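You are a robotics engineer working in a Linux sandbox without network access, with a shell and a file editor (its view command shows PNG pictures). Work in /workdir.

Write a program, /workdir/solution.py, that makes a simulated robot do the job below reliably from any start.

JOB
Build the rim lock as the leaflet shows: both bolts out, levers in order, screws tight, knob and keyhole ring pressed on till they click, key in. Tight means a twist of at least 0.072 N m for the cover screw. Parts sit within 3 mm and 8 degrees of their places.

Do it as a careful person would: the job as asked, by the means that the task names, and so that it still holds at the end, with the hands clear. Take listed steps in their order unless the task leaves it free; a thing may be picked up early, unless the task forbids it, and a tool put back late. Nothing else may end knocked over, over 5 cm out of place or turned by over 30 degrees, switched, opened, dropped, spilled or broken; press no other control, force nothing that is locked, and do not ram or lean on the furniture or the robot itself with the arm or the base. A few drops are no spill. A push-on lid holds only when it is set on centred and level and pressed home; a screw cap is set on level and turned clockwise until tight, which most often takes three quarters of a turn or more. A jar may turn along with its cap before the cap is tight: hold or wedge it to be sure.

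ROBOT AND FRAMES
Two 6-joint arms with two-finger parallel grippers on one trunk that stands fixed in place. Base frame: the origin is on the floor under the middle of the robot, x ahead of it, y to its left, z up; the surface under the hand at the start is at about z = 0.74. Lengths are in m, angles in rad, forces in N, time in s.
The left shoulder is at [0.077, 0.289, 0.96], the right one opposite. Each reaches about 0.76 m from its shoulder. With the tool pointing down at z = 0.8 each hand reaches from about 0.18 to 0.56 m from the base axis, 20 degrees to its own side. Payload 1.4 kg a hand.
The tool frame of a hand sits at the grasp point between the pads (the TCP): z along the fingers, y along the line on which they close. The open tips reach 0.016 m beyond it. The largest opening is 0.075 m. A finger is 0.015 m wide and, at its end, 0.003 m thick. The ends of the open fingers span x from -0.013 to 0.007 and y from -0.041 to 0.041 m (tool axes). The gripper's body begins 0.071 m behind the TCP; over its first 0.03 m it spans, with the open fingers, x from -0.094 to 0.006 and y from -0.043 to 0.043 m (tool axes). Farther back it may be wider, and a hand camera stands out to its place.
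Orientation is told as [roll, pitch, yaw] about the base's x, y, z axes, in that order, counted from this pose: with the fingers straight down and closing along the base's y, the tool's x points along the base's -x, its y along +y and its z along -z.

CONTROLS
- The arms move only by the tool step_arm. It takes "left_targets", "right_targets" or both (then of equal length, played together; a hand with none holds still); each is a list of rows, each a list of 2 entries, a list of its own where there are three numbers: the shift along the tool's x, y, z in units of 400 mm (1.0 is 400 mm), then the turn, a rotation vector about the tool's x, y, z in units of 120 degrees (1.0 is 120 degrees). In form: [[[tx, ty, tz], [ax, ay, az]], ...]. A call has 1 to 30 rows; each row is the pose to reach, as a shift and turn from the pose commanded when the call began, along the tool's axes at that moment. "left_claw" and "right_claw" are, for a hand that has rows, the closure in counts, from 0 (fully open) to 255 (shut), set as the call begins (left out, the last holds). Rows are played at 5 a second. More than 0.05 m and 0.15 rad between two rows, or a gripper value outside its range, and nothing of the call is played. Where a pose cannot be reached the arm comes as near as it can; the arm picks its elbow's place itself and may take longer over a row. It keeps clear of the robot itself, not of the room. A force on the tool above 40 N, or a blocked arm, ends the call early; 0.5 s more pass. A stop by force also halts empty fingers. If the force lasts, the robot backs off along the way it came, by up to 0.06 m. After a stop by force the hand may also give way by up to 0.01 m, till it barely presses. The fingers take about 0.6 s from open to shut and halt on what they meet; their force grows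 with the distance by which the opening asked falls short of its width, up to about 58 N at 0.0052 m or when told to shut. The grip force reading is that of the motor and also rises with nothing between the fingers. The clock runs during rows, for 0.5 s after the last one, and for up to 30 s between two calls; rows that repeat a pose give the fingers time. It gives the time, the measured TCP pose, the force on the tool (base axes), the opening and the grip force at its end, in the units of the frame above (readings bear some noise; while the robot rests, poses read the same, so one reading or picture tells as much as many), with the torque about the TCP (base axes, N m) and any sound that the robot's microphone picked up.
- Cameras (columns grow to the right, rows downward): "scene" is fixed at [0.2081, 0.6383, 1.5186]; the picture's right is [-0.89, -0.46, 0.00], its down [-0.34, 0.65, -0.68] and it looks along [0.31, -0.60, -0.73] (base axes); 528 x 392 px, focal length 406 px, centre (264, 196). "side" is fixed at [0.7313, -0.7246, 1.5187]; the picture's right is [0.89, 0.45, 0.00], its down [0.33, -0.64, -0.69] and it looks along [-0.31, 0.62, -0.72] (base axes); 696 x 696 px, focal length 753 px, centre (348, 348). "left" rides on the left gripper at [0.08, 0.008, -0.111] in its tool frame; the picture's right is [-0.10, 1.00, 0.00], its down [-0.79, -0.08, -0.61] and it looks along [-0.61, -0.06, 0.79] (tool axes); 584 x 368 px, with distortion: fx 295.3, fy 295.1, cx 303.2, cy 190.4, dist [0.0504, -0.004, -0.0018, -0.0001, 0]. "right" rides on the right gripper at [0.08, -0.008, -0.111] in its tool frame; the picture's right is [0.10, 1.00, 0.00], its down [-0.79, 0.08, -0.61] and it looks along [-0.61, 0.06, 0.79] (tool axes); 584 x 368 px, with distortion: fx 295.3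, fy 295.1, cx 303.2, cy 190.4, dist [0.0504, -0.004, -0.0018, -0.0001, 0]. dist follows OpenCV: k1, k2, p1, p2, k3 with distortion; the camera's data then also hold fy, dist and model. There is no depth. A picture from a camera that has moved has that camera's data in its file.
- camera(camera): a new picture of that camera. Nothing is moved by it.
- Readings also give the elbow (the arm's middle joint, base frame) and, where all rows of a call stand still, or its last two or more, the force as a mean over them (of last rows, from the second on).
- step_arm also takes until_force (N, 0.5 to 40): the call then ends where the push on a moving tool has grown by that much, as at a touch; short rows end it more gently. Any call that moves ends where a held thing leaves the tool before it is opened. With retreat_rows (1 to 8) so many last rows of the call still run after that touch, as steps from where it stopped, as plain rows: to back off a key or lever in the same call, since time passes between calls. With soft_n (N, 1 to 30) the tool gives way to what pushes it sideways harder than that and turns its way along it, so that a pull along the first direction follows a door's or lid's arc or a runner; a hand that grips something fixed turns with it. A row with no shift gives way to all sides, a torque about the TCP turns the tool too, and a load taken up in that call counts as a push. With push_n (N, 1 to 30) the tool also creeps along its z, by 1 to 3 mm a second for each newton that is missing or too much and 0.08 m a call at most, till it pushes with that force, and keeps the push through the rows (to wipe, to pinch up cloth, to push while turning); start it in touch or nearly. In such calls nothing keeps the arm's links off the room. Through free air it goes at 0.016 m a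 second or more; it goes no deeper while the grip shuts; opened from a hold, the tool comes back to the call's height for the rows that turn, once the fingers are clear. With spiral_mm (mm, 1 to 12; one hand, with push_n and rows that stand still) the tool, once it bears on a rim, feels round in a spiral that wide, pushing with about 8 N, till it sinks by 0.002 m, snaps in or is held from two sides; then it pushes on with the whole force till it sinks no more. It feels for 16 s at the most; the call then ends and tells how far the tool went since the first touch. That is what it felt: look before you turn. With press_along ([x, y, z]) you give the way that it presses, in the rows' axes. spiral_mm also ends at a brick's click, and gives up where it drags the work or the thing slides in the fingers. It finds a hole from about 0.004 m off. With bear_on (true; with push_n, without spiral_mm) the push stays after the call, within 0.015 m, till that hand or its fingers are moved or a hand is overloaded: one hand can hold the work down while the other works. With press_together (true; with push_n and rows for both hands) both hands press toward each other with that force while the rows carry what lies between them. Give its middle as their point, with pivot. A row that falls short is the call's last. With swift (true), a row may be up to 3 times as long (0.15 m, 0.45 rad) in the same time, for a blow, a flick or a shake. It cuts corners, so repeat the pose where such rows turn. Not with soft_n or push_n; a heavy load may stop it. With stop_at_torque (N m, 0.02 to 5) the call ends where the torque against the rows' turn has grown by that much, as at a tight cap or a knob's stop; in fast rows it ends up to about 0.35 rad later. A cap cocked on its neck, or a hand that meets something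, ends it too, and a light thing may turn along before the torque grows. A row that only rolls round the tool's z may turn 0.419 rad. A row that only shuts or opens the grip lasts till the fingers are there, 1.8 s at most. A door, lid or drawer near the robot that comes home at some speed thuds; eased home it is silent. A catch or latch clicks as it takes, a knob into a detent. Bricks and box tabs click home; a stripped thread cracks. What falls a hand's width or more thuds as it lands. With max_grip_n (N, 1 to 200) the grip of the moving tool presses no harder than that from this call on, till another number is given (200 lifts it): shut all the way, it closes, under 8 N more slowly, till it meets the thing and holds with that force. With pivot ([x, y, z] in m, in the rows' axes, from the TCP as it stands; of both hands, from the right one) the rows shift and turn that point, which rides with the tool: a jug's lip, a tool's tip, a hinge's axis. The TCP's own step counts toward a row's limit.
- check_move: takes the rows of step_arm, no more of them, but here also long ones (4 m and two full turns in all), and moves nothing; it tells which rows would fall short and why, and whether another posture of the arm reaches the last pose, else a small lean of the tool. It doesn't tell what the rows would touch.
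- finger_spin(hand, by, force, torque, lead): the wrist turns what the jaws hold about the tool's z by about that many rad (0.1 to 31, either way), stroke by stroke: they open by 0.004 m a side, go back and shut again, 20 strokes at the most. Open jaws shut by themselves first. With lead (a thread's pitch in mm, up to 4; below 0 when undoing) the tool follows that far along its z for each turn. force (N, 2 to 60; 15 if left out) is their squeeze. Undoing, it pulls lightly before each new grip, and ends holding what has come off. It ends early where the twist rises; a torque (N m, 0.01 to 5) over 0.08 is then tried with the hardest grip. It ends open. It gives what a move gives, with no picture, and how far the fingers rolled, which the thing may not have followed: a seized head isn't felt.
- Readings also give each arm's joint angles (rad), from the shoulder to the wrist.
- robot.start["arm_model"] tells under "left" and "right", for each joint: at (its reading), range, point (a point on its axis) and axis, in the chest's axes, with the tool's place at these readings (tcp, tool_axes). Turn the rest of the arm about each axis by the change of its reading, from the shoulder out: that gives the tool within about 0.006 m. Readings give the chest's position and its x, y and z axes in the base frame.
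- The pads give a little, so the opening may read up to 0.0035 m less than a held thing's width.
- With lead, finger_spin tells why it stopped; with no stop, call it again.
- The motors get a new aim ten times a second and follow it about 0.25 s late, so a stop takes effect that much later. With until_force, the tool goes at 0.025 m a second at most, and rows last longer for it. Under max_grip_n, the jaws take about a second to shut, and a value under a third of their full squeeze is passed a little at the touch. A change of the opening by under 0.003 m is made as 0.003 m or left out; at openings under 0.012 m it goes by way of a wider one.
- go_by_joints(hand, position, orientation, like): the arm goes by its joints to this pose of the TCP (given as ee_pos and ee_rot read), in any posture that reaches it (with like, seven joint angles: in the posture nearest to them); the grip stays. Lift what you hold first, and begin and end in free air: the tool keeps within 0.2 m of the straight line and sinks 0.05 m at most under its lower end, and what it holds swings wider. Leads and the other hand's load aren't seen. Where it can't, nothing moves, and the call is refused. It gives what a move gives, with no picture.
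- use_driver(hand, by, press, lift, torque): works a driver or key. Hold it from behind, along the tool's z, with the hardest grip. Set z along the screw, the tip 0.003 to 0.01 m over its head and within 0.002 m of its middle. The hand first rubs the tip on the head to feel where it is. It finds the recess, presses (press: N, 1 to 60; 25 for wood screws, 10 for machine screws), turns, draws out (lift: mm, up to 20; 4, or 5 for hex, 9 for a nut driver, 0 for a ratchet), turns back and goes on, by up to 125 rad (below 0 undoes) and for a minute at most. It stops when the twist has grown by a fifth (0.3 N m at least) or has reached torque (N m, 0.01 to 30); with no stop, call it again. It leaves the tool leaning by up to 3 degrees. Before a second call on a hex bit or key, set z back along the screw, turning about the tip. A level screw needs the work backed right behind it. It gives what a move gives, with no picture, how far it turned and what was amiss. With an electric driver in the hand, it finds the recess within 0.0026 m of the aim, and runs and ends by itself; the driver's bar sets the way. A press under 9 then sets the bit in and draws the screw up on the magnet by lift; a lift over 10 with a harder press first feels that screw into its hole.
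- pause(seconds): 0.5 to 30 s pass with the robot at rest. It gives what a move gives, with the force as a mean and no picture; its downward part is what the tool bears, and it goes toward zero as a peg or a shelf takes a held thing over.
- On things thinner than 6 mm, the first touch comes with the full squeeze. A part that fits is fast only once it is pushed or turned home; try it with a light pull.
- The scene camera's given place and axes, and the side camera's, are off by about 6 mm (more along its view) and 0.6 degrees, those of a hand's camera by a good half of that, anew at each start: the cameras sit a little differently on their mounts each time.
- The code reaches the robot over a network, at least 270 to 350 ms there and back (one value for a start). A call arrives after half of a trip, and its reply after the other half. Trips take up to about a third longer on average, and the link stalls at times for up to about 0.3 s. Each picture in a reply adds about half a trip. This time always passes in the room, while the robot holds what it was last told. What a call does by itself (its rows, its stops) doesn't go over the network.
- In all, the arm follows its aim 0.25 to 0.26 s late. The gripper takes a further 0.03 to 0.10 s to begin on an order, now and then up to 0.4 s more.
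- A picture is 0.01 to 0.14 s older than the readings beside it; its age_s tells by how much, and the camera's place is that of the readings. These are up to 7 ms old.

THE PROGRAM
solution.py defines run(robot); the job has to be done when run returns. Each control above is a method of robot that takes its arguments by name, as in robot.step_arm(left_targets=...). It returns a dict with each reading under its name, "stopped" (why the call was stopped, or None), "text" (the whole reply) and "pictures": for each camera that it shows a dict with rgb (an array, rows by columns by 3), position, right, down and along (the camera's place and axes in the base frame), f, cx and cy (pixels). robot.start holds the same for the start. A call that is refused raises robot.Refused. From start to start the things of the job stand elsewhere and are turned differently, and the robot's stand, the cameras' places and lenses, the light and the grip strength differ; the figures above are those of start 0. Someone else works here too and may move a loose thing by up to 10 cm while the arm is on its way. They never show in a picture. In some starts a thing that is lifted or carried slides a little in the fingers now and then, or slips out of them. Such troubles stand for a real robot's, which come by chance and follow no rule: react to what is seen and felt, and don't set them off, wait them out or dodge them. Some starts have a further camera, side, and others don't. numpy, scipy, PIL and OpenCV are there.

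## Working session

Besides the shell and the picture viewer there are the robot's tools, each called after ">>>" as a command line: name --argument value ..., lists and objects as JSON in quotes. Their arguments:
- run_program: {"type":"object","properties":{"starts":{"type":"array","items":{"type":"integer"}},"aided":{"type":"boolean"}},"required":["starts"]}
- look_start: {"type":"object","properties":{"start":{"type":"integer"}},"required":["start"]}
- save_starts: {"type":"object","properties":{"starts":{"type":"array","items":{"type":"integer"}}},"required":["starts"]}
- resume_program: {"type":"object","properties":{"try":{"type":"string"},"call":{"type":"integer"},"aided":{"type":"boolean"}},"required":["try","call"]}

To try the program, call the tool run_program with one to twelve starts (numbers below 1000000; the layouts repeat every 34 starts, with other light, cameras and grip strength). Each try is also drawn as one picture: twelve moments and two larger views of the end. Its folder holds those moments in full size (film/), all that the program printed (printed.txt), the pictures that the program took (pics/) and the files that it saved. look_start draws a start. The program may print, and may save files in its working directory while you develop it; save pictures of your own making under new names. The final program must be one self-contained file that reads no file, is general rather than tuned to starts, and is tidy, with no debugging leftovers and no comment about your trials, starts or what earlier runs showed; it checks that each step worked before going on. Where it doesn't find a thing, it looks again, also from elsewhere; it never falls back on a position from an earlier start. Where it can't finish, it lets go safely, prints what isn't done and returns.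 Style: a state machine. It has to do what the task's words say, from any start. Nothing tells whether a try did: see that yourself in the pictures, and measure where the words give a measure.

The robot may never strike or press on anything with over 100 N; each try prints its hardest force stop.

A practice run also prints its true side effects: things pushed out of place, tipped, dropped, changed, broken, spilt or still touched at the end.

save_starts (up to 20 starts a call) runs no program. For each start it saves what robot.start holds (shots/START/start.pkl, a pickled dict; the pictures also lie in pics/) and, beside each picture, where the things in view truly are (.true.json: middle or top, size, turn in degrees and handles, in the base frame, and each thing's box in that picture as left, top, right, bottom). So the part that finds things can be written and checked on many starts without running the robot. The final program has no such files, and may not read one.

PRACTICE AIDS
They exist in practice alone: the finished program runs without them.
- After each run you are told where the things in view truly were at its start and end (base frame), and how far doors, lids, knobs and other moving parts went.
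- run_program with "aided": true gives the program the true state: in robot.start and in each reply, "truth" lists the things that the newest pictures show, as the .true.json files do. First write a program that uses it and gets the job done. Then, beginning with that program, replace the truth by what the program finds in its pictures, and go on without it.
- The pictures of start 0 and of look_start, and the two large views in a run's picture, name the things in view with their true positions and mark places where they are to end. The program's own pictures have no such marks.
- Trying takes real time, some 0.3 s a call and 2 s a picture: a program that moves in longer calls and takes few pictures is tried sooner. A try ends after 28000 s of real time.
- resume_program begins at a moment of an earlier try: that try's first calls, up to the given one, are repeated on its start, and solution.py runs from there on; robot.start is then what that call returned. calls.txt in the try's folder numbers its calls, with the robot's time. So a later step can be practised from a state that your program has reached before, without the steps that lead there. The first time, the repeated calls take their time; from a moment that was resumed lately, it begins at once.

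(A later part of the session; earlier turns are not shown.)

```bash
cd /workdir && cat src/j_plan.py && cat src/a_head.py
```

```text
# ---------------------------------------------------------------- choosing hands and grips

RELEASE = 3.5
HAND = hand_points(0)
SPREAD = hand_points(1) - HAND
SIGHT = np.linspace((80, 0, -111), (15, 0, 16), 10)
MARGIN = np.clip(-HAND[:, 2] - 10, 0, 35) / 5


def moved(tools, by):
    tools = tools.copy()
    tools[..., :3, 3] += by
    return tools


def hand_at(tools, openings):
    return apply_each(tools, HAND + SPREAD * np.asarray(openings)[..., None, None])


def roomiest_opening(tool, width, least, things):
    """The opening, at least so much over a part's width, that leaves the fingers most room from it and from other things."""
    openings = np.minimum(width + np.arange(least, 17, 1.5), WIDEST)
    points = hand_at(tool[None], openings)
    dip = np.maximum(TABLE + 0.5 - points[..., 2].min(1), 0)
    return openings[np.min([gaps(points, things).min(1), (openings - width) / 2, 9 - 3 * dip], axis=0).argmax()]


def spread_out(tools, costs, count):
    """Indices of up to so many cheap grips that differ in their attitudes."""
    costs, chosen = costs.copy(), []
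    while len(chosen) < count and np.isfinite(costs).any():
        chosen.append(costs.argmin())
        likeness = (tools[:, :3, :3] * tools[chosen[-1], :3, :3]).sum((1, 2))
        costs += np.exp((likeness - 3) * 8)
        costs[chosen[-1]] = np.inf
    return np.array(chosen, int)


@dataclass
class Plan:
    """A hand takes a part and puts it home, or sets it down at `stop`, or holds it out there for the other.

    With `drag` it only lays a fingertip on the part and draws it that far.
    """
    cost: float = np.inf
    arm: Arm = None
    grip: Grip = None
    stop: np.ndarray = None
    taker: Arm = None
    taker_grip: Grip = None
    drag: np.ndarray = None


def cheapest(*plans):
    return min(plans, key=lambda plan: plan.cost, default=Plan())


class Planner:
    """Weighs all grips of a part by reach and clearance, for each hand and each way to its home."""
    RELAY, HANDOVER = 3.0, 3.5
    MEETING = np.array([330.0, 0.0, TABLE + 190])

    def __init__(self, bench, part):
        self.bench, self.part, self.others = bench, part, bench.others(part)
        grips = [g for g in part.grips if (part.shape.gap(hand_at(g.tool, g.width + g.slack)) - MARGIN).min() > 0.4]
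        self.grips = [Grip(twin @ g.tool, g.width, g.slack, g.cost, g.final) for twin in part.twins for g in grips]
        self.tools, self.widths, self.slacks, self.own, final = (np.array([getattr(g, key) for g in self.grips])
                                                                 for key in ("tool", "width", "slack", "cost", "final"))
        self.own += part.shunned(self.tools)
        self.home = {}
        for arm in bench.arms:
            costs = np.full(len(final), np.inf)
            costs[final] = self.home_costs(arm, self.tools[final], self.widths[final])
            self.home[arm] = np.tile(costs.reshape(len(part.twins), -1).min(0), len(part.twins))

    # ---- what a pose of the hand costs

    def reach_costs(self, arm, tools, rise):
        leeway = np.minimum(arm.leeway(tools), arm.leeway(moved(tools, rise)))
        return np.where(leeway > 2, 5 / np.maximum(leeway, 1) + 2.5 * (1 + tools[..., 2, 2]), np.inf)

    def costs(self, arm, tools, widths, slacks, rise, most=400):
        """The cost of each pose of the hand, which comes to it from `rise` away."""
        costs = self.reach_costs(arm, tools, rise)
        ok = np.isfinite(costs) & (platform_gap(apply_each(tools, SIGHT)) > 8).all(1)
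        heights = tools[ok, 2, :3] @ HAND.T + tools[ok, 2, :3] @ SPREAD.T * widths[ok, None] + tools[ok, 2, 3:]
        ok[ok] = (heights - MARGIN > TABLE - 0.6).all(1)
        rise = np.broadcast_to(rise, (len(tools), 3))
        for some in np.array_split(np.flatnonzero(ok), ok.sum() // most + 1):
            points = hand_at(tools[some], (widths + slacks)[some])
            free = ((self.bench.leaflet_gap(points) > MARGIN) & (platform_gap(points) > 25)).all(1)
            room = np.min([(gaps(points + share * rise[some, None], self.others) - MARGIN).min(1)
                           for share in (0, 0.2, 0.5)], axis=0)
            cluttered = (self.bench.clutter.gap(points) < MARGIN + 1).mean(1)
            costs[some] += np.where(free & (room > 0), np.maximum(3 - room, 0) ** 2 / 4, np.inf) + 4 * np.sqrt(cluttered)
        return np.where(ok, costs, np.inf)

    def home_costs(self, arm, tools, widths, lift=0.0):
        home = shifted(self.bench.case.where @ self.part.home, Z * (self.part.drop + lift))
        steepness = unit(apply_each(home @ tools, SIGHT[:1])[:, 0] - apply(home, self.part.tip))[:, 2]
        return self.costs(arm, home @ tools, widths, RELEASE, Z * (self.part.entry + 15)) + 2 * (1 - steepness)

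    def pick_costs(self, arm, where, among=slice(None)):
        tools = where @ self.tools[among]
        return self.costs(arm, tools, self.widths[among], self.slacks[among], 30 * way_in(tools)) + self.own[among]

    def down_costs(self, arm, places, tools, widths):
        """What it costs to set the part down in some grips, and by how much it falls as the fingers touch first."""
        falls = np.maximum(TABLE - hand_at(places @ tools, widths)[..., 2].min(1), 0)
        return self.costs(arm, moved(places @ tools, falls[:, None] * Z), widths, 8, 35 * Z) + falls / 3, falls

    # ---- the ways home

    def without_stop(self, picks):
        plans = []
        for arm, costs in picks.items():
            g = np.argmin(costs + self.home[arm])
            plans.append(Plan(costs[g] + self.home[arm][g], arm, self.grips[g]))
        return cheapest(*plans)

    def handovers(self, arm, among):
        """For each of some grips, the best plan that passes the part on to the other hand."""
        taker = next(other for other in self.bench.arms if other is not arm)
        onward = self.home[taker] + self.own
        takes = spread_out(self.tools, onward, 40)
        attitudes = Rotation.random(700, random_state=0).as_matrix()
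        stops = np.array([pose(self.MEETING - r @ self.part.shape.centre, r) for r in attitudes])
        give, take = (self.reach_costs(a, t := stops[:, None] @ self.tools[k], -45 * t[..., :3, 2])
                      + 3 * np.maximum(a.sign * t[..., 1, 2] + 0.4, 0) for a, k in ((arm, among), (taker, takes)))
        plans = []
        for column, g in enumerate(among):
            giver = [(shape, self.tools[g] @ where) for shape, where in hand_shapes(self.widths[g] + RELEASE)]
            room = np.min([(gaps(hand_at(self.tools[takes] @ pose(-Z * back), (self.widths + self.slacks)[takes]), giver)
                            - MARGIN).min(1, initial=99) for back in (0, 15)], axis=0)
            total = give[:, column, None] + take + onward[takes] + np.where(room > 0.5, 3 / np.maximum(room, 0.5), np.inf)
            plans.append(Plan())
            if np.isfinite(total).any():
                stop, t = np.unravel_index(total.argmin(), total.shape)
                plans[-1] = Plan(total.min() + self.HANDOVER, arm, self.grips[g], stops[stop], taker, self.grips[takes[t]])
        return plans

    def with_handover(self, picks):
        plans = []
        for arm, costs in picks.items():
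            among = spread_out(self.tools, costs, 25)
            for g, plan in zip(among, self.handovers(arm, among)):
                plan.cost += costs[g]
                plans.append(plan)
        return cheapest(*plans)

    def free_places(self, rest):
        """Poses on the table, in one attitude, with room all round."""
        rng = np.random.default_rng(len(self.part.failed_grips))
        places = np.array([flat(x, y, TABLE, yaw) @ rest for x, y, yaw in rng.uniform((250, -400, 0), (520, 400, 360), (2500, 3))])
        points = apply_each(places, self.part.shape.some(60))
        room = np.minimum(gaps(points, self.others), self.bench.clutter.gap(points)).min(1)
        return places[(room > min(11, room.max() - 0.1)) & (points[..., 0].min(1) > 225)][:600]

    def with_relay(self, picks, rest, onward):
        """The best plan that sets the part down, in that attitude, where a hand can take it better."""
        places = self.free_places(rest)
        upright = 3 * (1 + (rest @ self.tools)[:, 2, 2])
        firsts = {arm: spread_out(self.tools, costs + upright, 30) for arm, costs in picks.items()}
        seconds = {arm: spread_out(self.tools, costs + self.own + upright, 40) for arm, costs in onward.items()}
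        rough = sum(np.min([(self.reach_costs(arm, places[:, None] @ self.tools[among], 45 * Z) + costs[arm][among])
                            .min(1, initial=np.inf) for arm, among in side.items()], axis=0)
                    for side, costs in ((firsts, picks), (seconds, onward)))
        best = Plan()
        for place in places[np.argsort(rough)[:25]]:
            again = min((self.pick_costs(arm, place, among) + onward[arm][among]).min(initial=np.inf)
                        for arm, among in seconds.items())
            for arm, among in firsts.items():
                costs, falls = self.down_costs(arm, place, self.tools[among], self.widths[among])
                total = picks[arm][among] + costs + again + self.RELAY
                if total.min(initial=np.inf) < best.cost:
                    k = total.argmin()
                    best = Plan(total[k], arm, self.grips[among[k]], shifted(place, falls[k] * Z))
        return best

    def drags(self):
        """The shifts along the bench that have room, and what taking the part costs after each."""
        part = self.part
        points = apply(part.where, part.shape.some(80))
        among = np.flatnonzero((part.where @ self.tools)[:, 2, 2] < -0.5)
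        among = among[::len(among) // 700 + 1]
        for by in (turn(Z, yaw) @ X * length for yaw in range(0, 360, 30) for length in (25, 55, 90)):
            swept = points + np.linspace(by / 6, by, 8)[:, None] + Z
            if gaps(swept, self.others).min() > 0 and self.bench.clutter.gap(swept[-1]).min() > 0 and swept[..., 0].min() > 215:
                cost = min(self.pick_costs(arm, shifted(part.where, by), among).min(initial=np.inf) for arm in self.bench.arms)
                yield by, min(cost, 20 + (part.middle + by)[0] / 50) + np.linalg.norm(by) / 40

    def with_drag(self):
        """The best plan that draws the part, under a fingertip, to where it can be taken."""
        part, plans = self.part, []
        skin = apply(part.where, part.shape.skin)
        crest = skin[skin[:, 2] > skin[:, 2].max() - 1.5]
        turns = Rotation.random(5000, random_state=len(part.failed_grips)).as_matrix()
        drags = sorted(self.drags(), key=lambda drag: drag[1])[:5]
        for arm, opening in itertools.product(self.bench.arms, (0.0, WIDEST)):
            spot = crest[np.argmin(np.linalg.norm(crest - arm.linkage.base, axis=1)
                                   + 2 * np.linalg.norm(crest - part.middle, axis=1))]
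            tips = hand_points(opening)[:20] @ np.swapaxes(turns, 1, 2)
            lowest = np.exp(tips[..., 2:].min(1, keepdims=True) - tips[..., 2:])
            tools = np.array([pose(spot - tip, r) for tip, r in zip((tips * lowest).sum(1) / lowest.sum(1), turns)])
            tools = tools[(turns[:, 2, 2] < -0.3) & (turns[:, 2, 0] < 0.6)]
            widths = np.full(len(tools), opening)
            costs = self.costs(arm, tools, widths, 0, 20 * Z) + opening / 50 + part.shunned(inv(part.where) @ tools)
            among = np.argsort(costs)[:60]
            for by, onward in drags:
                total = costs[among] + sum(self.costs(arm, moved(tools[among], share * by), widths[among], 0, 20 * Z)
                                           for share in (0.5, 1)) / 4
                tool = inv(part.where) @ tools[among[total.argmin()]]
                plans.append(Plan(total.min() + onward, arm, Grip(tool, opening, 0, 0, False), drag=by))
        return cheapest(*plans)

    def for_pressing(self):
        """The hand and grip that take the part most nearly upright in its home."""
        home = self.bench.case.where @ self.part.home
        slants = np.degrees(np.arccos(np.clip(-(home @ self.tools)[:, 2, 2], -1, 1)))
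        return self.without_stop({arm: self.pick_costs(arm, home) + slants for arm in self.bench.arms})

    def best(self):
        part = self.part
        picks = {arm: self.pick_costs(arm, part.where) for arm in self.bench.arms}
        upright = lying(part.shape, part.rests[0][:3, :3])
        plan = self.without_stop(picks)
        if plan.cost > self.RELAY + 1.5:
            plan = cheapest(plan, self.with_relay(picks, upright, self.home))
        if plan.cost > self.HANDOVER + 3:
            plan = cheapest(plan, self.with_handover(picks))
        if not np.isfinite(plan.cost):
            rest = lying(part.shape, part.where[:3, :3])
            onward = {arm: np.full(len(self.grips), np.inf) for arm in self.bench.arms}
            for arm, costs in onward.items():
                among = spread_out(self.tools, self.own + 10 * (1 + (rest @ self.tools)[:, 2, 2]), 25)
                costs[among] = [p.cost for p in self.handovers(arm, among)]
            plan = self.with_relay(picks, rest, onward)
        return plan if np.isfinite(plan.cost) else self.with_drag()

    def face_home(self, hold):
        """Takes the held part as that of its twins which goes home best, and tells whether it can go home at all."""
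        in_hands = hold.in_hand @ self.part.twins
        costs = self.home_costs(hold.arm, np.linalg.inv(in_hands), np.full(len(in_hands), hold.grip.width), 2.0)
        hold.in_hand, hold.seat = in_hands[costs.argmin()], hold.seat @ self.part.twins[costs.argmin()]
        return np.isfinite(costs.min())

    def way_down(self, hold):
        """A place on the table for a part that is in a hand, in its usual attitude if that can be."""
        for attitude in (self.part.rests[0], hold.where):
            places = self.free_places(lying(self.part.shape, attitude[:3, :3]))
            costs, falls = self.down_costs(hold.arm, places, inv(hold.in_hand), np.full(len(places), hold.arm.opening))
            if np.isfinite(costs).any():
                return shifted(places[costs.argmin()], falls[costs.argmin()] * Z)
        raise Setback(f"there is no place to set the {self.part.name} down")
"""Builds the rim lock with two arms, guided by the hand cameras.

Lengths are in millimetres and poses are 4x4 matrices in the robot's base frame.
"""
import functools
import itertools
import re
from dataclasses import dataclass, field

import cv2
import numpy as np
from scipy import ndimage
from scipy.spatial import ConvexHull
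from scipy.spatial.transform import Rotation

TABLE, TABLE_COLOUR = 740.0, np.array([0.775, 1.0, 1.015])
X, Y, Z = np.eye(3)
HAND_DOWN = np.diag([-1.0, 1.0, -1.0])


class Setback(Exception):
    """A step did not work out; the state machine may try it again."""


# ---------------------------------------------------------------- poses

def unit(v):
    return v / (np.linalg.norm(v, axis=-1, keepdims=True) + 1e-12)


def rot(vector):
    return Rotation.from_rotvec(vector).as_matrix()


def turn(axis, degrees):
    return rot(np.asarray(axis) * np.radians(degrees))


def rotvec(matrix):
    return Rotation.from_matrix(matrix).as_rotvec()


def pose(p=(0, 0, 0), r=None):
    t = np.eye(4)
    t[:3, 3] = p
    if r is not None:
        t[:3, :3] = r
    return t


def flat(x, y, z, yaw=0.0):
    return pose((x, y, z), turn(Z, yaw))


def inv(t):
    return pose(-t[:3, :3].T @ t[:3, 3], t[:3, :3].T)


def apply(t, points):
    return np.asarray(points) @ t[:3, :3].T + t[:3, 3]


def apply_each(poses, points):
    return points @ np.swapaxes(poses[..., :3, :3], -1, -2) + poses[..., None, :3, 3]


def shifted(t, by):
    return pose(t[:3, 3] + by, t[:3, :3])


def nudged(t, twist, about):
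    """Shifts t by twist[:3] and turns it by twist[3:] round the point `about`."""
    r = rot(twist[3:])
    return pose(about + twist[:3] + r @ (t[:3, 3] - about), r @ t[:3, :3])


def twist_between(a, b, point):
    """The shift of a point of a thing, and its turn, as it goes from pose a to pose b."""
    return np.r_[apply(b, point) - apply(a, point), rotvec(b[:3, :3] @ a[:3, :3].T)]


def angle_between(a, b):
    return np.degrees(np.linalg.norm(rotvec(a[:3, :3] @ b[:3, :3].T)))


def heading(v):
    return np.degrees(np.arctan2(v[1], v[0]))


def steps(limit, step):
    return np.arange(-int(limit / step), int(limit / step) + 1) * step


def sigmas(shift, degrees):
    return np.r_[np.ones(3) * shift, np.radians(np.ones(3) * degrees)]
```

```bash
cd /workdir && cat src/f_arm.py
```

```text
# ---------------------------------------------------------------- one arm

TIPS = 16 * Z


def hand_points(opening):
    """Points on the fingers, palm, wrist and camera, in the tool's frame."""
    points = []
    for z in (16, 14, 11, 8, 4, 0, -5, -11, -18, -26, -37, -50):
        back, front, inner, outer = (np.interp(-z, -FINGER[:, 0], column) for column in FINGER.T[1:])
        points += [(x, side * (opening / 2 + y), z) for x in np.linspace(back, front, 5 if z > 6 else 7)
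                   for y in (inner, outer) for side in (1, -1)]
    points += itertools.product(np.linspace(-94, 9, 6), np.linspace(-48, 48, 6), [-55])
    points += itertools.product((-94, -44, 9), (-48, 48), (-80, -105))
    points += itertools.product((-85, -44, -5), (-38, 38), (-140, -200))
    points += itertools.product((40, 74, 102), (-20, 20), (-104, -132))
    return np.array(points)


def hand_shapes(opening):
    return [(FINGERS[side], pose((0, side * opening / 2, 0))) for side in (1, -1)] + [(PALM, pose())]


def platform_gap(points):
    """How far points stay from the platform that the arms stand on."""
    return np.maximum(points[..., 0] - 160, points[..., 2] - 860)


def glide(start, end, stride=30.0, with_start=False):
    """Evenly spaced poses on the straight way from start to end."""
    shift, swing = end[:3, 3] - start[:3, 3], rotvec(end[:3, :3] @ start[:3, :3].T)
    count = int(max(np.linalg.norm(shift) / stride, np.linalg.norm(swing) / 0.1)) + 1
    return [nudged(start, np.r_[shift, swing] * k / count, start[:3, 3]) for k in range(not with_start, count + 1)]


def way_in(tools):
    """The direction from which the open hand comes to a thing that lies on the bench."""
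    return unit(Z - 2 * tools[..., :3, 2])


def camera_pose(picture):
    axes = np.array([picture["right"], picture["down"], picture["along"]]).T
    return pose(np.array(picture["position"]) * 1000, Rotation.from_matrix(axes).as_matrix())


class Uncharted:
    """What is taken for granted about the bench until it has been surveyed."""
    HEADROOM = 90

    def roof(self, points):
        return TABLE + 35

    def leaflet_gap(self, points):
        return LEAFLET_FOOT + LEAFLET_SLOPE * (points[..., 2] - TABLE) - points[..., 0]


class Arm:
    """Moves one hand in true coordinates and takes its pictures.

    The motors' readings are off by a constant angle and a little sag at each joint, and the
    camera and the shoulder sit a little off their mounts. `errors` holds all that once it has
    been measured. The first joint also has some play, which is kept track of as it turns.
    """
    SAFE_HEIGHT = TABLE + 125
    LAG = np.array([2.5, 3.5, 6.5, 6.5, 2.8, 3.0]) / 1000
    SHAKE = np.outer([1, -0.85, 0.7, -0.55, 0.4, -0.25, 0.1, 0], [8, 12, -11, 16, 12, 14]) / 1000
    ERROR_DOUBT = np.r_[np.radians([2.0] * 6), 5e-5, 8e-5, 2e-4, 2e-4, sigmas(0.8, 0.3), sigmas(5, 0.7)]
    PLAY = 0.0015
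    STIFFNESS = np.array([80, 80, 80, 10, 10, 10]) * 1000.0
    ATTITUDES = [turn(Z, yaw) @ turn(Y, -tilt) @ turn(X, lean) @ HAND_DOWN
                 for yaw in range(-165, 180, 15) for tilt in (-20, -10, 0, 10, 20, 30) for lean in (-15, 0, 15)]

    def __init__(self, robot, side):
        self.robot, self.side = robot, side
        self.sign = 1 if side == "left" else -1
        self.linkage = Linkage(robot.start["arm_model"][side], np.array(robot.start["chest position"]))
        self.swing, self.play_taken, self.clicked = 0.0, 0.0, False
        self.take(robot.start)
        self.lose_aim()
        self.mount = inv(self.reading) @ camera_pose(robot.start["pictures"][side])
        self.balance = colour_balance(robot.start["pictures"][side]["rgb"])
        self.errors = np.zeros(len(self.ERROR_DOUBT))
        self.unload()
        self.ground = Uncharted()

    def take(self, reply):
        """Keeps the readings of a reply."""
        orientation = Rotation.from_euler("xyz", reply[f"{self.side}_ee_rot"]).as_matrix() @ HAND_DOWN
        reading = pose(np.array(reply[f"{self.side}_ee_pos"]) * 1000, orientation)
        swing = self.linkage.joints(reading)[0]
        self.swing, self.play_taken = swing, np.clip(self.play_taken + self.swing - swing, -self.PLAY, self.PLAY)
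        self.reading = nudged(reading, np.r_[0, 0, 0, Z * self.play_taken], self.linkage.base)
        self.opening = reply[f"{self.side}_opening"] * 1000
        self.clicked |= bool(re.search("heard:.*(snap|click)", reply["text"]))
        self.reply = reply

    # ---- readings and true poses

    def camera(self, reading, errors):
        joints = self.linkage.joints(reading)
        frames = self.linkage.frames(joints)
        weight = apply(reading, (-44, 0, -110))
        levers = [np.cross(f[:3, k], f[:3, 3] - weight)[2] for f, k in zip(frames[1:5], Linkage.AXES[1:5])]
        joints += errors[:6] + np.r_[0, errors[6:10] * levers, 0]
        camera = self.linkage.tool(joints) @ self.mount @ pose(errors[10:13], rot(errors[13:16]))
        return nudged(camera, errors[16:], self.linkage.base)

    def true_pose(self, reading):
        return self.camera(reading, self.errors) @ inv(self.mount)

    @property
    def tool(self):
        return self.true_pose(self.reading)

    def rough_joints(self, tools):
        shoulder = nudged(pose(), self.errors[16:], self.linkage.base)
        mount = self.mount @ pose(self.errors[10:13], rot(self.errors[13:16]))
        return self.linkage.joints(inv(shoulder) @ tools @ self.mount @ inv(mount)) - self.errors[:6]

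    def leeway(self, tools):
        return self.linkage.leeway(self.rough_joints(tools))

    def reading_for(self, tool):
        if self.leeway(tool) < -3:
            raise Setback(f"a pose is out of the {self.side} arm's reach")
        reading = self.linkage.tool(self.rough_joints(tool))
        return reading @ inv(self.true_pose(reading)) @ tool

    # ---- moves

    def lose_aim(self):
        self.aim, self.aim_known = self.reading, False

    def try_play(self, aims, **options):
        """Commands a row of poses, given as the motors read them, and tells whether it was played to its end."""
        for chunk in np.array_split(np.array(aims), (len(aims) - 1) // 30 + 1):
            rows = [[list(s[:3, 3] / 400), list(np.degrees(rotvec(s[:3, :3])) / 120)] for s in inv(self.aim) @ chunk]
            self.take(self.robot.step_arm(**{f"{self.side}_targets": rows}, **options))
            self.aim = chunk[-1]
            if self.reply["stopped"] or "out of reach" in self.reply["text"]:
                self.lose_aim()
                return False
        return True

    def play(self, aims, **options):
        if not self.try_play(aims, **options):
            raise Setback(self.reply["stopped"] or f"the {self.side} hand fell short of a pose")

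    def compliance(self, tool, point=TIPS):
        """By how much each joint's aim has to lead for every newton that a point of the tool presses down."""
        frames = self.linkage.frames(self.rough_joints(tool) + self.errors[:6])
        arms = [np.cross(apply(frames[-1], point) - f[:3, 3], f[:3, k])[2] for f, k in zip(frames, Linkage.AXES)]
        return np.nan_to_num(arms) / self.STIFFNESS

    def droop(self, tool):
        """By how much the load pulls each joint down."""
        return self.weight * self.compliance(tool, self.load.mean(0)) if self.weight else 0.0

    def aims_for(self, tools, forces=0.0, point=TIPS):
        """Aims that take the hand from the first of some poses through the others, pressing down with some forces.

        Each leads its pose by as much as friction, the load and the force hold the joints back.
        """
        joints, lags = self.linkage.joints(np.array([self.reading_for(tool) for tool in tools])), [np.zeros(6)]
        for turned in np.nan_to_num(np.diff(joints, axis=0)):
            lags.append(np.clip(lags[-1] + 2 * turned, -self.LAG, self.LAG))
        leads = np.array(lags) - self.droop(tools[-1]) + np.outer(forces, self.compliance(tools[-1], point))
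        return list(self.linkage.tool(joints + leads)[1:])

    def move(self, target, stride=15.0, force=0.0):
        self.follow(self.aims_for(glide(self.tool, target, stride, True), force))

    def rock(self, aims):
        """Plays aims that swing to and fro and die away, which leaves the first joint in the middle of its play."""
        self.play(glide(self.aim, aims[0], 15.0) + aims[1:])
        self.play_taken = 0.0
        self.take(self.reply)

    def ease(self, target, *onward, force=0.0):
        """Goes to a pose, shakes the friction out of the joints there, and goes on through some further poses."""
        joints = self.linkage.joints(self.reading_for(target)) - self.droop(target)
        forces = force * np.linspace(0, 1, len(onward) + 1) ** 4
        self.rock([*self.linkage.tool(joints + np.r_[self.SHAKE[-1:], self.SHAKE]), *self.aims_for([target, *onward], forces)])

    def land(self, target, way, height):
        """Comes straight down on a pose, and again if the fingertips end too far off. They may stop short on the table."""
        short = max(TABLE + 1.3 - apply(target, hand_points(self.opening))[:, 2].min(), 0)
        lead = np.zeros(3)
        for attempt in range(6):
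            goal = shifted(target, lead - min(2 * short, 2) * Z)
            self.ease(*glide(shifted(goal, height * way), goal, 4.0, True))
            miss = twist_between(self.tool, target, TIPS)[:3]
            miss[2] = min(miss[2] + short, 0) if short else miss[2]
            harmless = 0.4 * (miss @ target[:3, 1]) * target[:3, 1]
            if np.linalg.norm((miss - harmless) / (1.3, 1.3, 0.8)) < 1 + attempt / 5 or np.linalg.norm(miss) > 10:
                break
            lead = np.clip(lead + 0.4 * miss, -1.5, 1.5)
        if np.linalg.norm(miss) > 4:
            raise Setback(f"something is in the way of the {self.side} hand")

    def press(self):
        """Presses straight down, harder and harder, till something clicks or the robot will press no more."""
        start, compliance = self.aim, self.compliance(self.tool)
        for force in (6, 10, 14, 18, 22, 26, 30, 33, 40):
            aim = self.linkage.tool(self.linkage.joints(start) + compliance * force)
            if not self.try_play(glide(self.aim, aim, 6.0) + [aim] * 2):
                return
            if self.clicked:
                break
        self.play(glide(self.aim, start, 10.0))

    def drag(self, by):
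        """Bears lightly on what the fingertips touch, and draws it along."""
        start = self.tool
        self.move(start, force=3.0)
        self.move(shifted(start, by), 5.0, 3.0)
        self.move(shifted(self.tool, 20 * Z))

    def outline(self, joints):
        """Where the points of the hand and of its load truly are at some joint angles."""
        return apply(self.true_pose(self.linkage.tool(joints)), np.vstack([hand_points(self.opening), self.load]))

    def lifted(self, joints, rise, back):
        """Joint angles with the tool that much higher and nearer. At its limits the arm draws in and the wrist gives way."""
        inward = -turn(Z, np.degrees(joints[0])) @ X
        options = self.linkage.joints(np.array([shifted(self.linkage.tool(joints), Z * rise + inward * (back + by))
                                                for by in np.linspace(0, rise, 8)]))
        bent = np.nan_to_num(options[:, 2], nan=-np.pi) > min(joints[2], self.linkage.STRETCHED + 0.06) - 1e-6
        chosen = options[bent.argmax()] if bent.any() else joints
        return np.clip(chosen, self.linkage.limits[:, 0] + 0.02, self.linkage.limits[:, 1] - 0.02)

    def route(self, start, end, level):
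        """Joint angles for the way up, across and down. The hand and its load cross above a level, clear of the leaflet."""
        def climb(joints, back=0.0):
            rise = max(0.0, level - self.outline(joints)[:, 2].min())
            return [self.lifted(joints, by, back) for by in np.linspace(0, rise, int(rise / 20) + 2)]

        def leaflet_gap(way):
            return min(self.ground.leaflet_gap(self.outline(joints)).min() for joints in way)

        up, down = climb(start), climb(end)
        sweep = np.linspace(up[-1], down[-1], int(np.abs(down[-1] - up[-1]).max() / 0.09) + 2)
        for back in range(0, 200, 30):
            across = [climb(joints, back)[-1] for joints in sweep]
            if leaflet_gap(across) > min(20, leaflet_gap([up[-1], down[-1]]) - 4):
                break
        return up, across, down[::-1]

    def travel(self, target):
        """Goes to a pose in free air, no higher than it takes to clear what lies beneath the way."""
        start, end = self.linkage.joints(self.reading), self.linkage.joints(self.reading_for(target))
        points = np.vstack([self.outline(joints) for joints in self.route(start, end, self.SAFE_HEIGHT)[1]])
        spare = (points[:, 2] - self.ground.roof(points)).min() - self.ground.HEADROOM
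        up, across, down = self.route(start, end, self.SAFE_HEIGHT - max(spare, 0))
        if not self.aim_known:
            self.follow(self.linkage.tool(np.array(up)))
            self.regain_aim()
            up = up[-1:]
        self.follow(self.linkage.tool(np.array([*up[1:], *across, *down]) - self.droop(target)))

    def unload(self):
        self.load, self.weight = np.zeros((0, 3)), 0.0

    def follow(self, poses):
        self.play([aim for a, b in zip([self.aim, *poses], poses) for aim in glide(a, b, 40.0)])

    def regain_aim(self):
        """Commands an absolute pose, so that the relative rows count from a known one."""
        angles = Rotation.from_matrix(self.aim[:3, :3] @ HAND_DOWN).as_euler("xyz")
        self.take(self.robot.go_by_joints(hand=self.side, position=list(self.aim[:3, 3] / 1000),
                                          orientation=list(angles)))
        self.aim_known = True

    def set_opening(self, width, force=200):
        claw = int(np.clip(round(255 * (1 - width / WIDEST)), 0, 255))
        for play in (self.try_play, self.play):
            if play([self.aim] * (4 if force > 8 else 8), max_grip_n=force, **{f"{self.side}_claw": claw}):
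                break

    def open_wide(self):
        if self.opening < WIDEST - 1:
            self.set_opening(WIDEST)

    def withdraw(self):
        """Lets go of whatever the fingers may have caught, and takes them back and up as far as that can be done."""
        self.unload()
        self.try_play(glide(self.aim, self.reading))
        self.set_opening(self.opening + 4)
        self.try_play(glide(self.aim, shifted(self.reading, 30 * way_in(self.reading)), 8.0))

    @property
    def rest(self):
        return pose((230, self.sign * 400, 960), turn(Z, self.sign * 20) @ HAND_DOWN)

    @property
    def parked(self):
        return np.linalg.norm((self.tool - self.rest)[:3, 3]) < 40

    def park(self):
        if not self.parked:
            self.travel(self.rest)

    # ---- pictures

    def place(self, view):
        """Sets the camera's pose, its colours and the hand's shapes of a picture by the present calibration."""
        view.camera, view.balance = self.camera(view.reading, self.errors), self.balance
        view.hand = [(shape, inv(self.mount) @ where) for shape, where in view.shapes]

    def look(self):
        self.take(self.robot.pause(seconds=0.5))
        view = View(self.robot.camera(camera=self.side)["pictures"][self.side])
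        view.arm, view.reading, view.shapes = self, self.reading, hand_shapes(self.opening)
        self.place(view)
        return view

    def find_eye(self, pictures):
        """Measures where the camera sits on the hand, from the mean of some pictures of the open fingers."""
        hand = pose(Z * 2 * TABLE)
        view = View(dict(pictures[0], rgb=np.mean([picture["rgb"] for picture in pictures], axis=0)), hand @ self.mount)
        match = Match([view], open_jaws(self.sign))
        jaws = match.search(hand, view.camera, steps(9, 0.6), steps(9, 0.6), steps(15, 1.5), [0], [0], [0])
        jaws = match.refine(jaws, view.camera, sigmas(4, 0.2), (2.5, 2, 1.5, 1, 0.7, 0.7, 0.7))
        self.mount = inv(jaws) @ view.camera

    def vantages(self, spot, distances):
        """Reachable poses from which the camera has a spot in plain sight, and how poor each view is."""
        sight = self.mount[:3, :3] @ unit(np.array([0, -0.27, 1]))
        tools = np.array([pose(spot - r @ (self.mount[:3, 3] + sight * d), r) for d in distances for r in self.ATTITUDES])
        slants = np.degrees(np.arccos(-tools[:, 2, :3] @ sight))
        flaws = np.maximum(slants, 22) + np.repeat(distances, len(self.ATTITUDES)) / 8 - min(distances) / 8
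        ok = self.leeway(tools) > 5
        points = apply_each(tools[ok], hand_points(WIDEST)[::3])
        ok[ok] = ((points[..., 2] > self.ground.roof(points) + 35) & (self.ground.leaflet_gap(points) > 15)
                  & (platform_gap(points) > 25)).all(1)
        return tools[ok], flaws[ok]

    def effort(self, tools):
        """Degrees by which the busiest joint has to turn to get to each pose."""
        return np.degrees(np.abs(self.rough_joints(tools) - self.linkage.joints(self.reading)).max(-1))

    def look_at(self, spot, distances):
        tools, flaws = self.vantages(spot, distances)
        if not len(tools):
            raise Setback(f"the {self.side} camera cannot be brought to a place")
        self.travel(tools[np.argmin(flaws + 0.25 * self.effort(tools))])
        return self.look()

    def stereo(self, spot, tools, flaws):
        """How poor the best pair of some vantages is that see a spot from well apart, and that pair."""
        if not len(tools):
            return np.inf, []
        sights = unit(apply_each(tools, self.mount[None, :3, 3])[:, 0] - spot)
        some = np.argsort(flaws + 0.05 * self.effort(tools))[:400]
        apart = np.degrees(np.arccos(np.clip(sights[some] @ sights[some].T, -1, 1)))
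        joints = np.degrees(self.rough_joints(tools[some]))
        costs = (flaws[some, None] + flaws[some] + 1.5 * np.maximum(32 - apart, 0)
                 + 0.05 * np.abs(joints[:, None] - joints).max(-1))
        return costs.min(), tools[some[list(np.unravel_index(costs.argmin(), costs.shape))]]
```

```bash
cd /workdir && cat src/k_hunt.py src/k_screw.py
```

```text
# ---------------------------------------------------------------- looking for a part that has gone astray

def novelty(view, before):
    """From 0 to 1, how much each pixel differs from an earlier picture from the same place, shadows aside."""
    now = view.tints(0.9)
    then = sample(before.tints(0.9), before.project(view.ground(TABLE + 20)))
    then += np.median((now - then)[::4, ::4], axis=(0, 1))
    low, high = (spread(then, np.ones((3, 3), np.uint8)) for spread in (cv2.erode, cv2.dilate))
    change = np.maximum(np.maximum(now - high, (low - now) * np.float32([0.25, 1, 1])), 0)
    return ramp(np.linalg.norm(change / (0.2, 0.06, 0.06), axis=2), 0.4, 1.1)


def jostled(poses, centre, spread, rng):
    """The poses, each shifted and turned at random about a point of the thing."""
    twists = rng.normal(size=(len(poses), 6)) * spread * (rng.random((len(poses), 6)) < 0.6)
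    result = poses.copy()
    result[:, :3, :3] = rot(twists[:, 3:]) @ poses[:, :3, :3]
    result[:, :3, 3] += twists[:, :3] + (poses - result)[:, :3, :3] @ centre
    return result


class Hunt:
    """Looks for a part that may lie anywhere and anyhow, by its colour and by what has changed on the bench."""
    POINTS = 300

    def __init__(self, bench, part, leniency=1.0):
        self.bench, self.part, self.leniency = bench, part, leniency
        self.revisited, self.tried = {}, []

    # ---- pictures

    def add(self, view, before=None):
        """Works out, from -1 to 1, how much each pixel of a picture speaks for the part."""
        bench, part = self.bench, self.part
        view.materials = materials(view)
        table, free, own = (view.materials[name] / np.float32(255) for name in ("table", "free", part.colour))
        table *= 1 - own * (part.colour == "green")
        unlike = [thing for thing in bench.things if part.colour in ("red", "green", "blue") or (
            thing is not bench.case and part.colour in ("brass", "yellow") and thing.colour in ("dark", "steel"))]
        known = silhouette(view, bench.others(part), 2) | (bench.clutter.gap(view.ground(TABLE + 3)) < 3)
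        pro, con = np.where(known, own * ~silhouette(view, bench.others(part, *unlike), 2), 1 - table), table
        if before:
            stale = [(thing.shape, then) for thing, then in before.scene.items()
                     if then is not None and (thing is part or not np.array_equal(then, thing.where))]
            stale += [(thing.shape, thing.where) for thing, then in before.scene.items()
                      if thing.where is not None and thing is not part and not np.array_equal(then, thing.where)]
            fresh, changed = ~silhouette(view, stale, 3), novelty(view, before)
            pro = np.where(fresh, changed * (1 - table), pro)
            con = np.maximum(con, fresh * (1 - 0.7 * own))
        view.signs = (free * (pro - (1 - pro) * con)).astype(np.float32)
        view.materials["sought"] = (127.5 + 127.5 * view.signs).astype(np.uint8)
        return view

    def revisit(self, before):
        if before not in self.revisited:
            view = self.bench.look_from(before.arm, before.arm.true_pose(before.reading))
            self.revisited[before] = self.add(self.bench.register(view) if before in self.bench.lock_views else view, before)
        return self.revisited[before]

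    # ---- poses

    def agreement(self, views, where):
        """From -1 to 1, how much the pixels that a pose covers speak for the part."""
        points, others = apply(where, (self.part.mark or self.part.shape).some(self.POINTS)), self.bench.others(self.part)
        signs = np.concatenate([sample(view.signs, view.project(points))[view.sees(points + Z, others)] for view in views])
        return signs.sum() / (len(signs) + 10)

    def room(self, points):
        return np.minimum(gaps(points, self.bench.others(self.part)), points[..., 2] - TABLE)

    def likelihood(self, views, poses):
        """How well each pose covers the signs of the part, and rests on something without sinking into it."""
        shape = self.part.shape
        points = apply_each(poses, shape.some(self.POINTS))
        cell, covered = 1.3 * np.sqrt(shape.area / self.POINTS), 0.0
        for view in views:
            uv = view.project(points)
            size = cell * view.focal[0] / np.linalg.norm(points[0, 0] - view.eye)
            cells = (uv // size).astype(int) % 32 @ (32, 1) + 1024 * np.arange(len(poses))[:, None]
            covered += (sample(view.signs, uv) / np.bincount(cells.ravel())[cells]).sum(1)
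        room = self.room(points[:, :100] + Z)
        return covered * cell ** 2 / (shape.area / 4 * len(views)) - 2 * (room < 0).mean(1) - 0.03 * room.min(1).clip(2)

    def rough_poses(self, views, spot):
        """A few unlike poses near a spot that suit the signs, by random search."""
        part, shape, rng = self.part, self.part.shape, np.random.default_rng(0)
        square = np.tile(Rotation.create_group("O").as_matrix(), (100, 1, 1))
        turns = np.concatenate([Rotation.random(1200, random_state=0).as_matrix(),
                                spun(2, rng.uniform(0, 2 * np.pi, len(square)))[:, :3, :3] @ square])
        poses = np.array([lying(shape, r, TABLE) for r in turns])
        poses[:, :2, 3] += spot[:2] + rng.normal(size=(len(poses), 2)) * (4 + shape.radius / 5)
        poses[:, 2, 3] += rng.uniform(-0.3, 1, len(poses)).clip(0) * min(self.bench.roof(spot[None])[0] - TABLE, 45)
        scores = np.concatenate([self.likelihood(views, some) for some in np.array_split(poses, 4)])
        for count, scale in zip(np.geomspace(120, 24, 22).astype(int), np.geomspace(1, 0.1, 22)):
            best = np.argsort(-scores)[:count]
            tries = jostled(np.repeat(poses[best], 9, 0), shape.centre, scale * sigmas(6 + shape.radius / 6, 25), rng)
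            tries[::9] = poses[best]
            results = self.likelihood(views, tries).reshape(count, 9)
            poses, scores = tries[results.argmax(1) + 9 * np.arange(count)], results.max(1)
        unlike = []
        for where in poses[np.argsort(-scores)]:
            if all(np.dot(part.apart(where, other), (3, 1)) > 14 for other in unlike):
                unlike.append(where)
        middle = pose(shape.centre)
        flips = [unlike[0] @ middle @ pose(r=turn(axis, 180)) @ inv(middle) for axis in (X, Y, Z)]
        return unlike[:6] + flips

    def settled(self, views, where):
        """Slides a pose along the line of sight till it rests on something, since pictures tell distances poorly."""
        points, slides = apply(where, self.part.shape.skin), steps(10, 0.5)
        sight = unit(sum(unit(view.eye - points.mean(0)) for view in views))
        room = self.room(points + slides[:, None, None] * sight).min(1)
        return shifted(where, sight * slides[np.argmin(np.abs(room - 0.3).clip(0.6) + np.abs(slides) / 4)])

    def polished(self, views, where):
        """Score and mean pose of the fits to each picture by itself, since each camera may be a little off."""
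        centre = self.part.shape.centre
        matches = [self.bench.match([view], self.part, where) for view in views]
        fits = [match.refine(where, pose(apply(where, centre)), sigmas((1.5, 1.5, 0.5), 1.5)) for match in matches]
        twist = np.mean([twist_between(where, fit, centre) for fit in fits], axis=0)
        return np.mean([match.score(fit) for match, fit in zip(matches, fits)]), nudged(where, twist, apply(where, centre))

    def fit(self, views, guess):
        match, frame = self.bench.match(views, self.part, guess), pose(apply(guess, self.part.shape.centre), guess[:3, :3])
        swing = steps(1, 1) * min(8.0, 200 / self.part.shape.radius)
        found = match.search(guess, frame, *[steps(3, 1.5)] * 3, swing, swing, swing)
        found = match.refine(match.refine(found, frame, sigmas(2, 4)), frame, sigmas(2, 4), (1, 0.7, 0.7))
        resting, floating = self.polished(views, self.settled(views, found)), self.polished(views, found)
        return resting if resting[0] > 0.85 * floating[0] else floating

    def convincing(self, score, agreement):
        least = self.part.least_score
        return score > self.leniency * least and score + 0.4 * agreement > np.sqrt(self.leniency) * (least + 0.13)

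    def examine(self, spot):
        """Takes a close look at a spot, and tells whether the part is there."""
        bench, part = self.bench, self.part
        self.tried.append(spot)
        close = [self.add(bench.register(view) if bench.over_lock(spot, 70) else view) for view in bench.look_twice(spot)]
        if not close:
            return False
        if bench.over_lock(spot, 40):
            close += map(self.revisit, bench.lock_views)
        views = list(dict.fromkeys(close + best_views(list(self.revisited.values()), part.shape, pose(spot), [], 2)))
        home, guesses = bench.case.where @ part.home, self.rough_poses(views, spot)
        guesses += [home] if bench.over_lock(spot, 0) else [part.nearest_rest(guess) for guess in guesses[:1] + guesses[-3:]]
        fits = [self.fit(close, guess) for guess in guesses]
        merits = ([score + 0.06 * (part.rests_at(where, 3) or part.apart(where, home)[0] < 3) for score, where in fits]
                  + 0.2 * self.likelihood(views, np.array([where for _, where in fits])))
        score, where = fits[merits.argmax()]
        if not self.convincing(score, self.agreement(views, where)):
            return False
        skin = apply(where, part.shape.skin)
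        alone = gaps(skin, bench.others(part)).min() > 4 and bench.clutter.gap(skin).min() > 2
        part.lay(where, 6 if alone else 2.5)
        return True

    # ---- searches

    def suspects(self, last):
        """The spots at which the pictures show signs of the part, the likeliest first."""
        shape, chart = self.part.shape, Chart(self.revisited.values(), TABLE + 12, [], "sought")
        size = (3 + shape.radius / 2.5) / Chart.CELL
        shares = cv2.GaussianBlur(chart.looks[0].clip(0), (0, 0), size) * 2 * np.pi * (size * Chart.CELL) ** 2 / (shape.area / 6)
        peaks = (shares == ndimage.maximum_filter(shares, int(3 * size))) & (shares > 0.15) & (platform_gap(chart.cells) > 35)
        ranks = np.abs(np.log(shares[peaks])) + np.linalg.norm((chart.cells[peaks] - last)[:, :2], axis=1) / 150
        return [spot for spot in chart.cells[peaks][np.argsort(ranks)]
                if all(np.linalg.norm(spot - other) > 15 for other in self.tried)]

    def search(self, befores, last):
        for before in befores:
            self.revisit(before)
        return any(self.examine(spot) for spot in self.suspects(last)[:3])

    def find(self, last):
        """Looks near where the part was last, then all over the bench, and then once more from other places."""
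        bench, self.part.where = self.bench, None
        near = best_views(bench.bench_views, COVER, flat(*last[:2], TABLE), [], 2)
        first = bench.lock_views + near[:1] if bench.over_lock(last, 90) else near
        if self.search(first, last) or self.search(bench.lock_views + bench.bench_views, last):
            return True
        self.revisited, self.tried = {view: self.add(view) for view in bench.look_round()}, []
        spots = [apply(where, self.part.shape.centre) for _, where in bench.sightings(self.part, list(self.revisited))]
        return any(map(self.examine, spots[:2])) or self.search([], last)

    def at_home(self):
        """Looks at the lock from two sides, and tells whether the part is in its place."""
        bench, part = self.bench, self.part
        views, home = [self.revisit(before) for before in bench.lock_views], bench.case.where @ part.home
        score, part.where = track(bench.match(views, part, home), home, pose(apply(home, part.shape.centre)),
                                  sigmas((1, 1, 1), (1.5, 1.5, 2)), (steps(6, 1), steps(6, 1), steps(3, 3), [0], [0], steps(9, 3)))
        return self.convincing(score, self.agreement(views, part.where)) and part.is_in(home)


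# ---------------------------------------------------------------- turning a screw with the fingers

class Spinner:
    """One hand, upright over a screw that stands in its hole."""
    YAWS = np.arange(360, -360, -7.5)
    PITCH, TIGHT = 0.7, 0.1
    OPEN, SHUT = 19.0, 6.5

    def __init__(self, bench, screw):
        self.bench, self.screw = bench, screw
        self.home = bench.case.where @ screw.home
        self.arm = bench.use(max(bench.arms, key=lambda arm: len(self.sweep(arm))))
        self.yaws = self.sweep(self.arm)
        if len(self.yaws) < 8:
            raise Setback(f"no hand can turn the {screw.name}")

    def tools(self, yaws):
        """Poses with the fingertips round the head, just above the cover."""
        return np.array([pose(apply(self.home, Z * 31), turn(Z, yaw) @ HAND_DOWN) for yaw in yaws])

    def sweep(self, arm):
        """The longest clockwise run of yaws that an arm can go through."""
        tools = self.tools(self.YAWS)
        runs, count = ndimage.label(np.minimum(arm.leeway(tools), arm.leeway(moved(tools, 18 * Z))) > 3)
        return max((self.YAWS[runs == k + 1] for k in range(count)), key=len, default=[])

    def measure(self):
        """Looks at the screw, and tells how far it stands above its seat."""
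        self.arm.set_opening(self.OPEN)
        self.arm.travel(shifted(self.tools(self.yaws)[0], 14 * Z))
        view = self.arm.look()
        self.home = self.bench.sight_lock(view) @ self.screw.home
        guess = shifted(self.home, Z * (self.screw.where - self.home)[2, 3])
        score, self.screw.where = track(Match([view], SCREW, self.bench.others(self.screw)), guess, self.home,
                                        sigmas((0.4, 0.4, 2), (3, 3, 0.1)), ([0], [0], steps(8, 1), [0], [0], [0]))
        if score < 0.22:
            raise Setback(f"the {self.screw.name} is not in its hole")
        return (self.screw.where - self.home)[2, 3]

    def run_down(self, depth):
        """Turns the screw in, stroke by stroke, by about that depth or till it grows stiff."""
        arm, tools = self.arm, self.tools(self.yaws)
        aims = arm.aims_for(tools)
        arm.land(tools[0], Z, 10)
        start = arm.aim
        for _ in range(int(depth / self.PITCH * len(self.YAWS) / 2 / len(aims)) + 1):
            start = shifted(start, 0.7 * twist_between(arm.tool, tools[0], TIPS)[:3])
            arm.set_opening(self.SHUT)
            gripped = arm.opening > self.SHUT + 0.3
            stiff = gripped and not arm.try_play(aims, stop_at_torque=self.TIGHT + 0.04)
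            arm.set_opening(self.OPEN)
            if stiff or not gripped:
                break
            arm.play([shifted(aim, 4 * Z) for aim in (*aims[::-3], start, start)], swift=True)
            arm.play([shifted(start, 2 * Z), start])
        arm.move(shifted(arm.tool, 14 * Z))

    def tighten(self):
        """Turns on with the wrist's own feel for the twist, and tells whether that rose to the full torque at once."""
        arm = self.arm
        arm.land(self.tools(self.yaws)[0], Z, 10)
        arm.take(arm.robot.finger_spin(hand=arm.side, by=2.0, force=20, torque=self.TIGHT, lead=self.PITCH))
        rolled = re.search(r"fingers rolled: (-?[\d.]+)", arm.reply["text"])
        tight = "rose to the torque" in arm.reply["text"] and bool(rolled) and abs(float(rolled[1])) < 0.8
        arm.lose_aim()
        arm.move(shifted(arm.tool, 16 * Z))
        return tight
```

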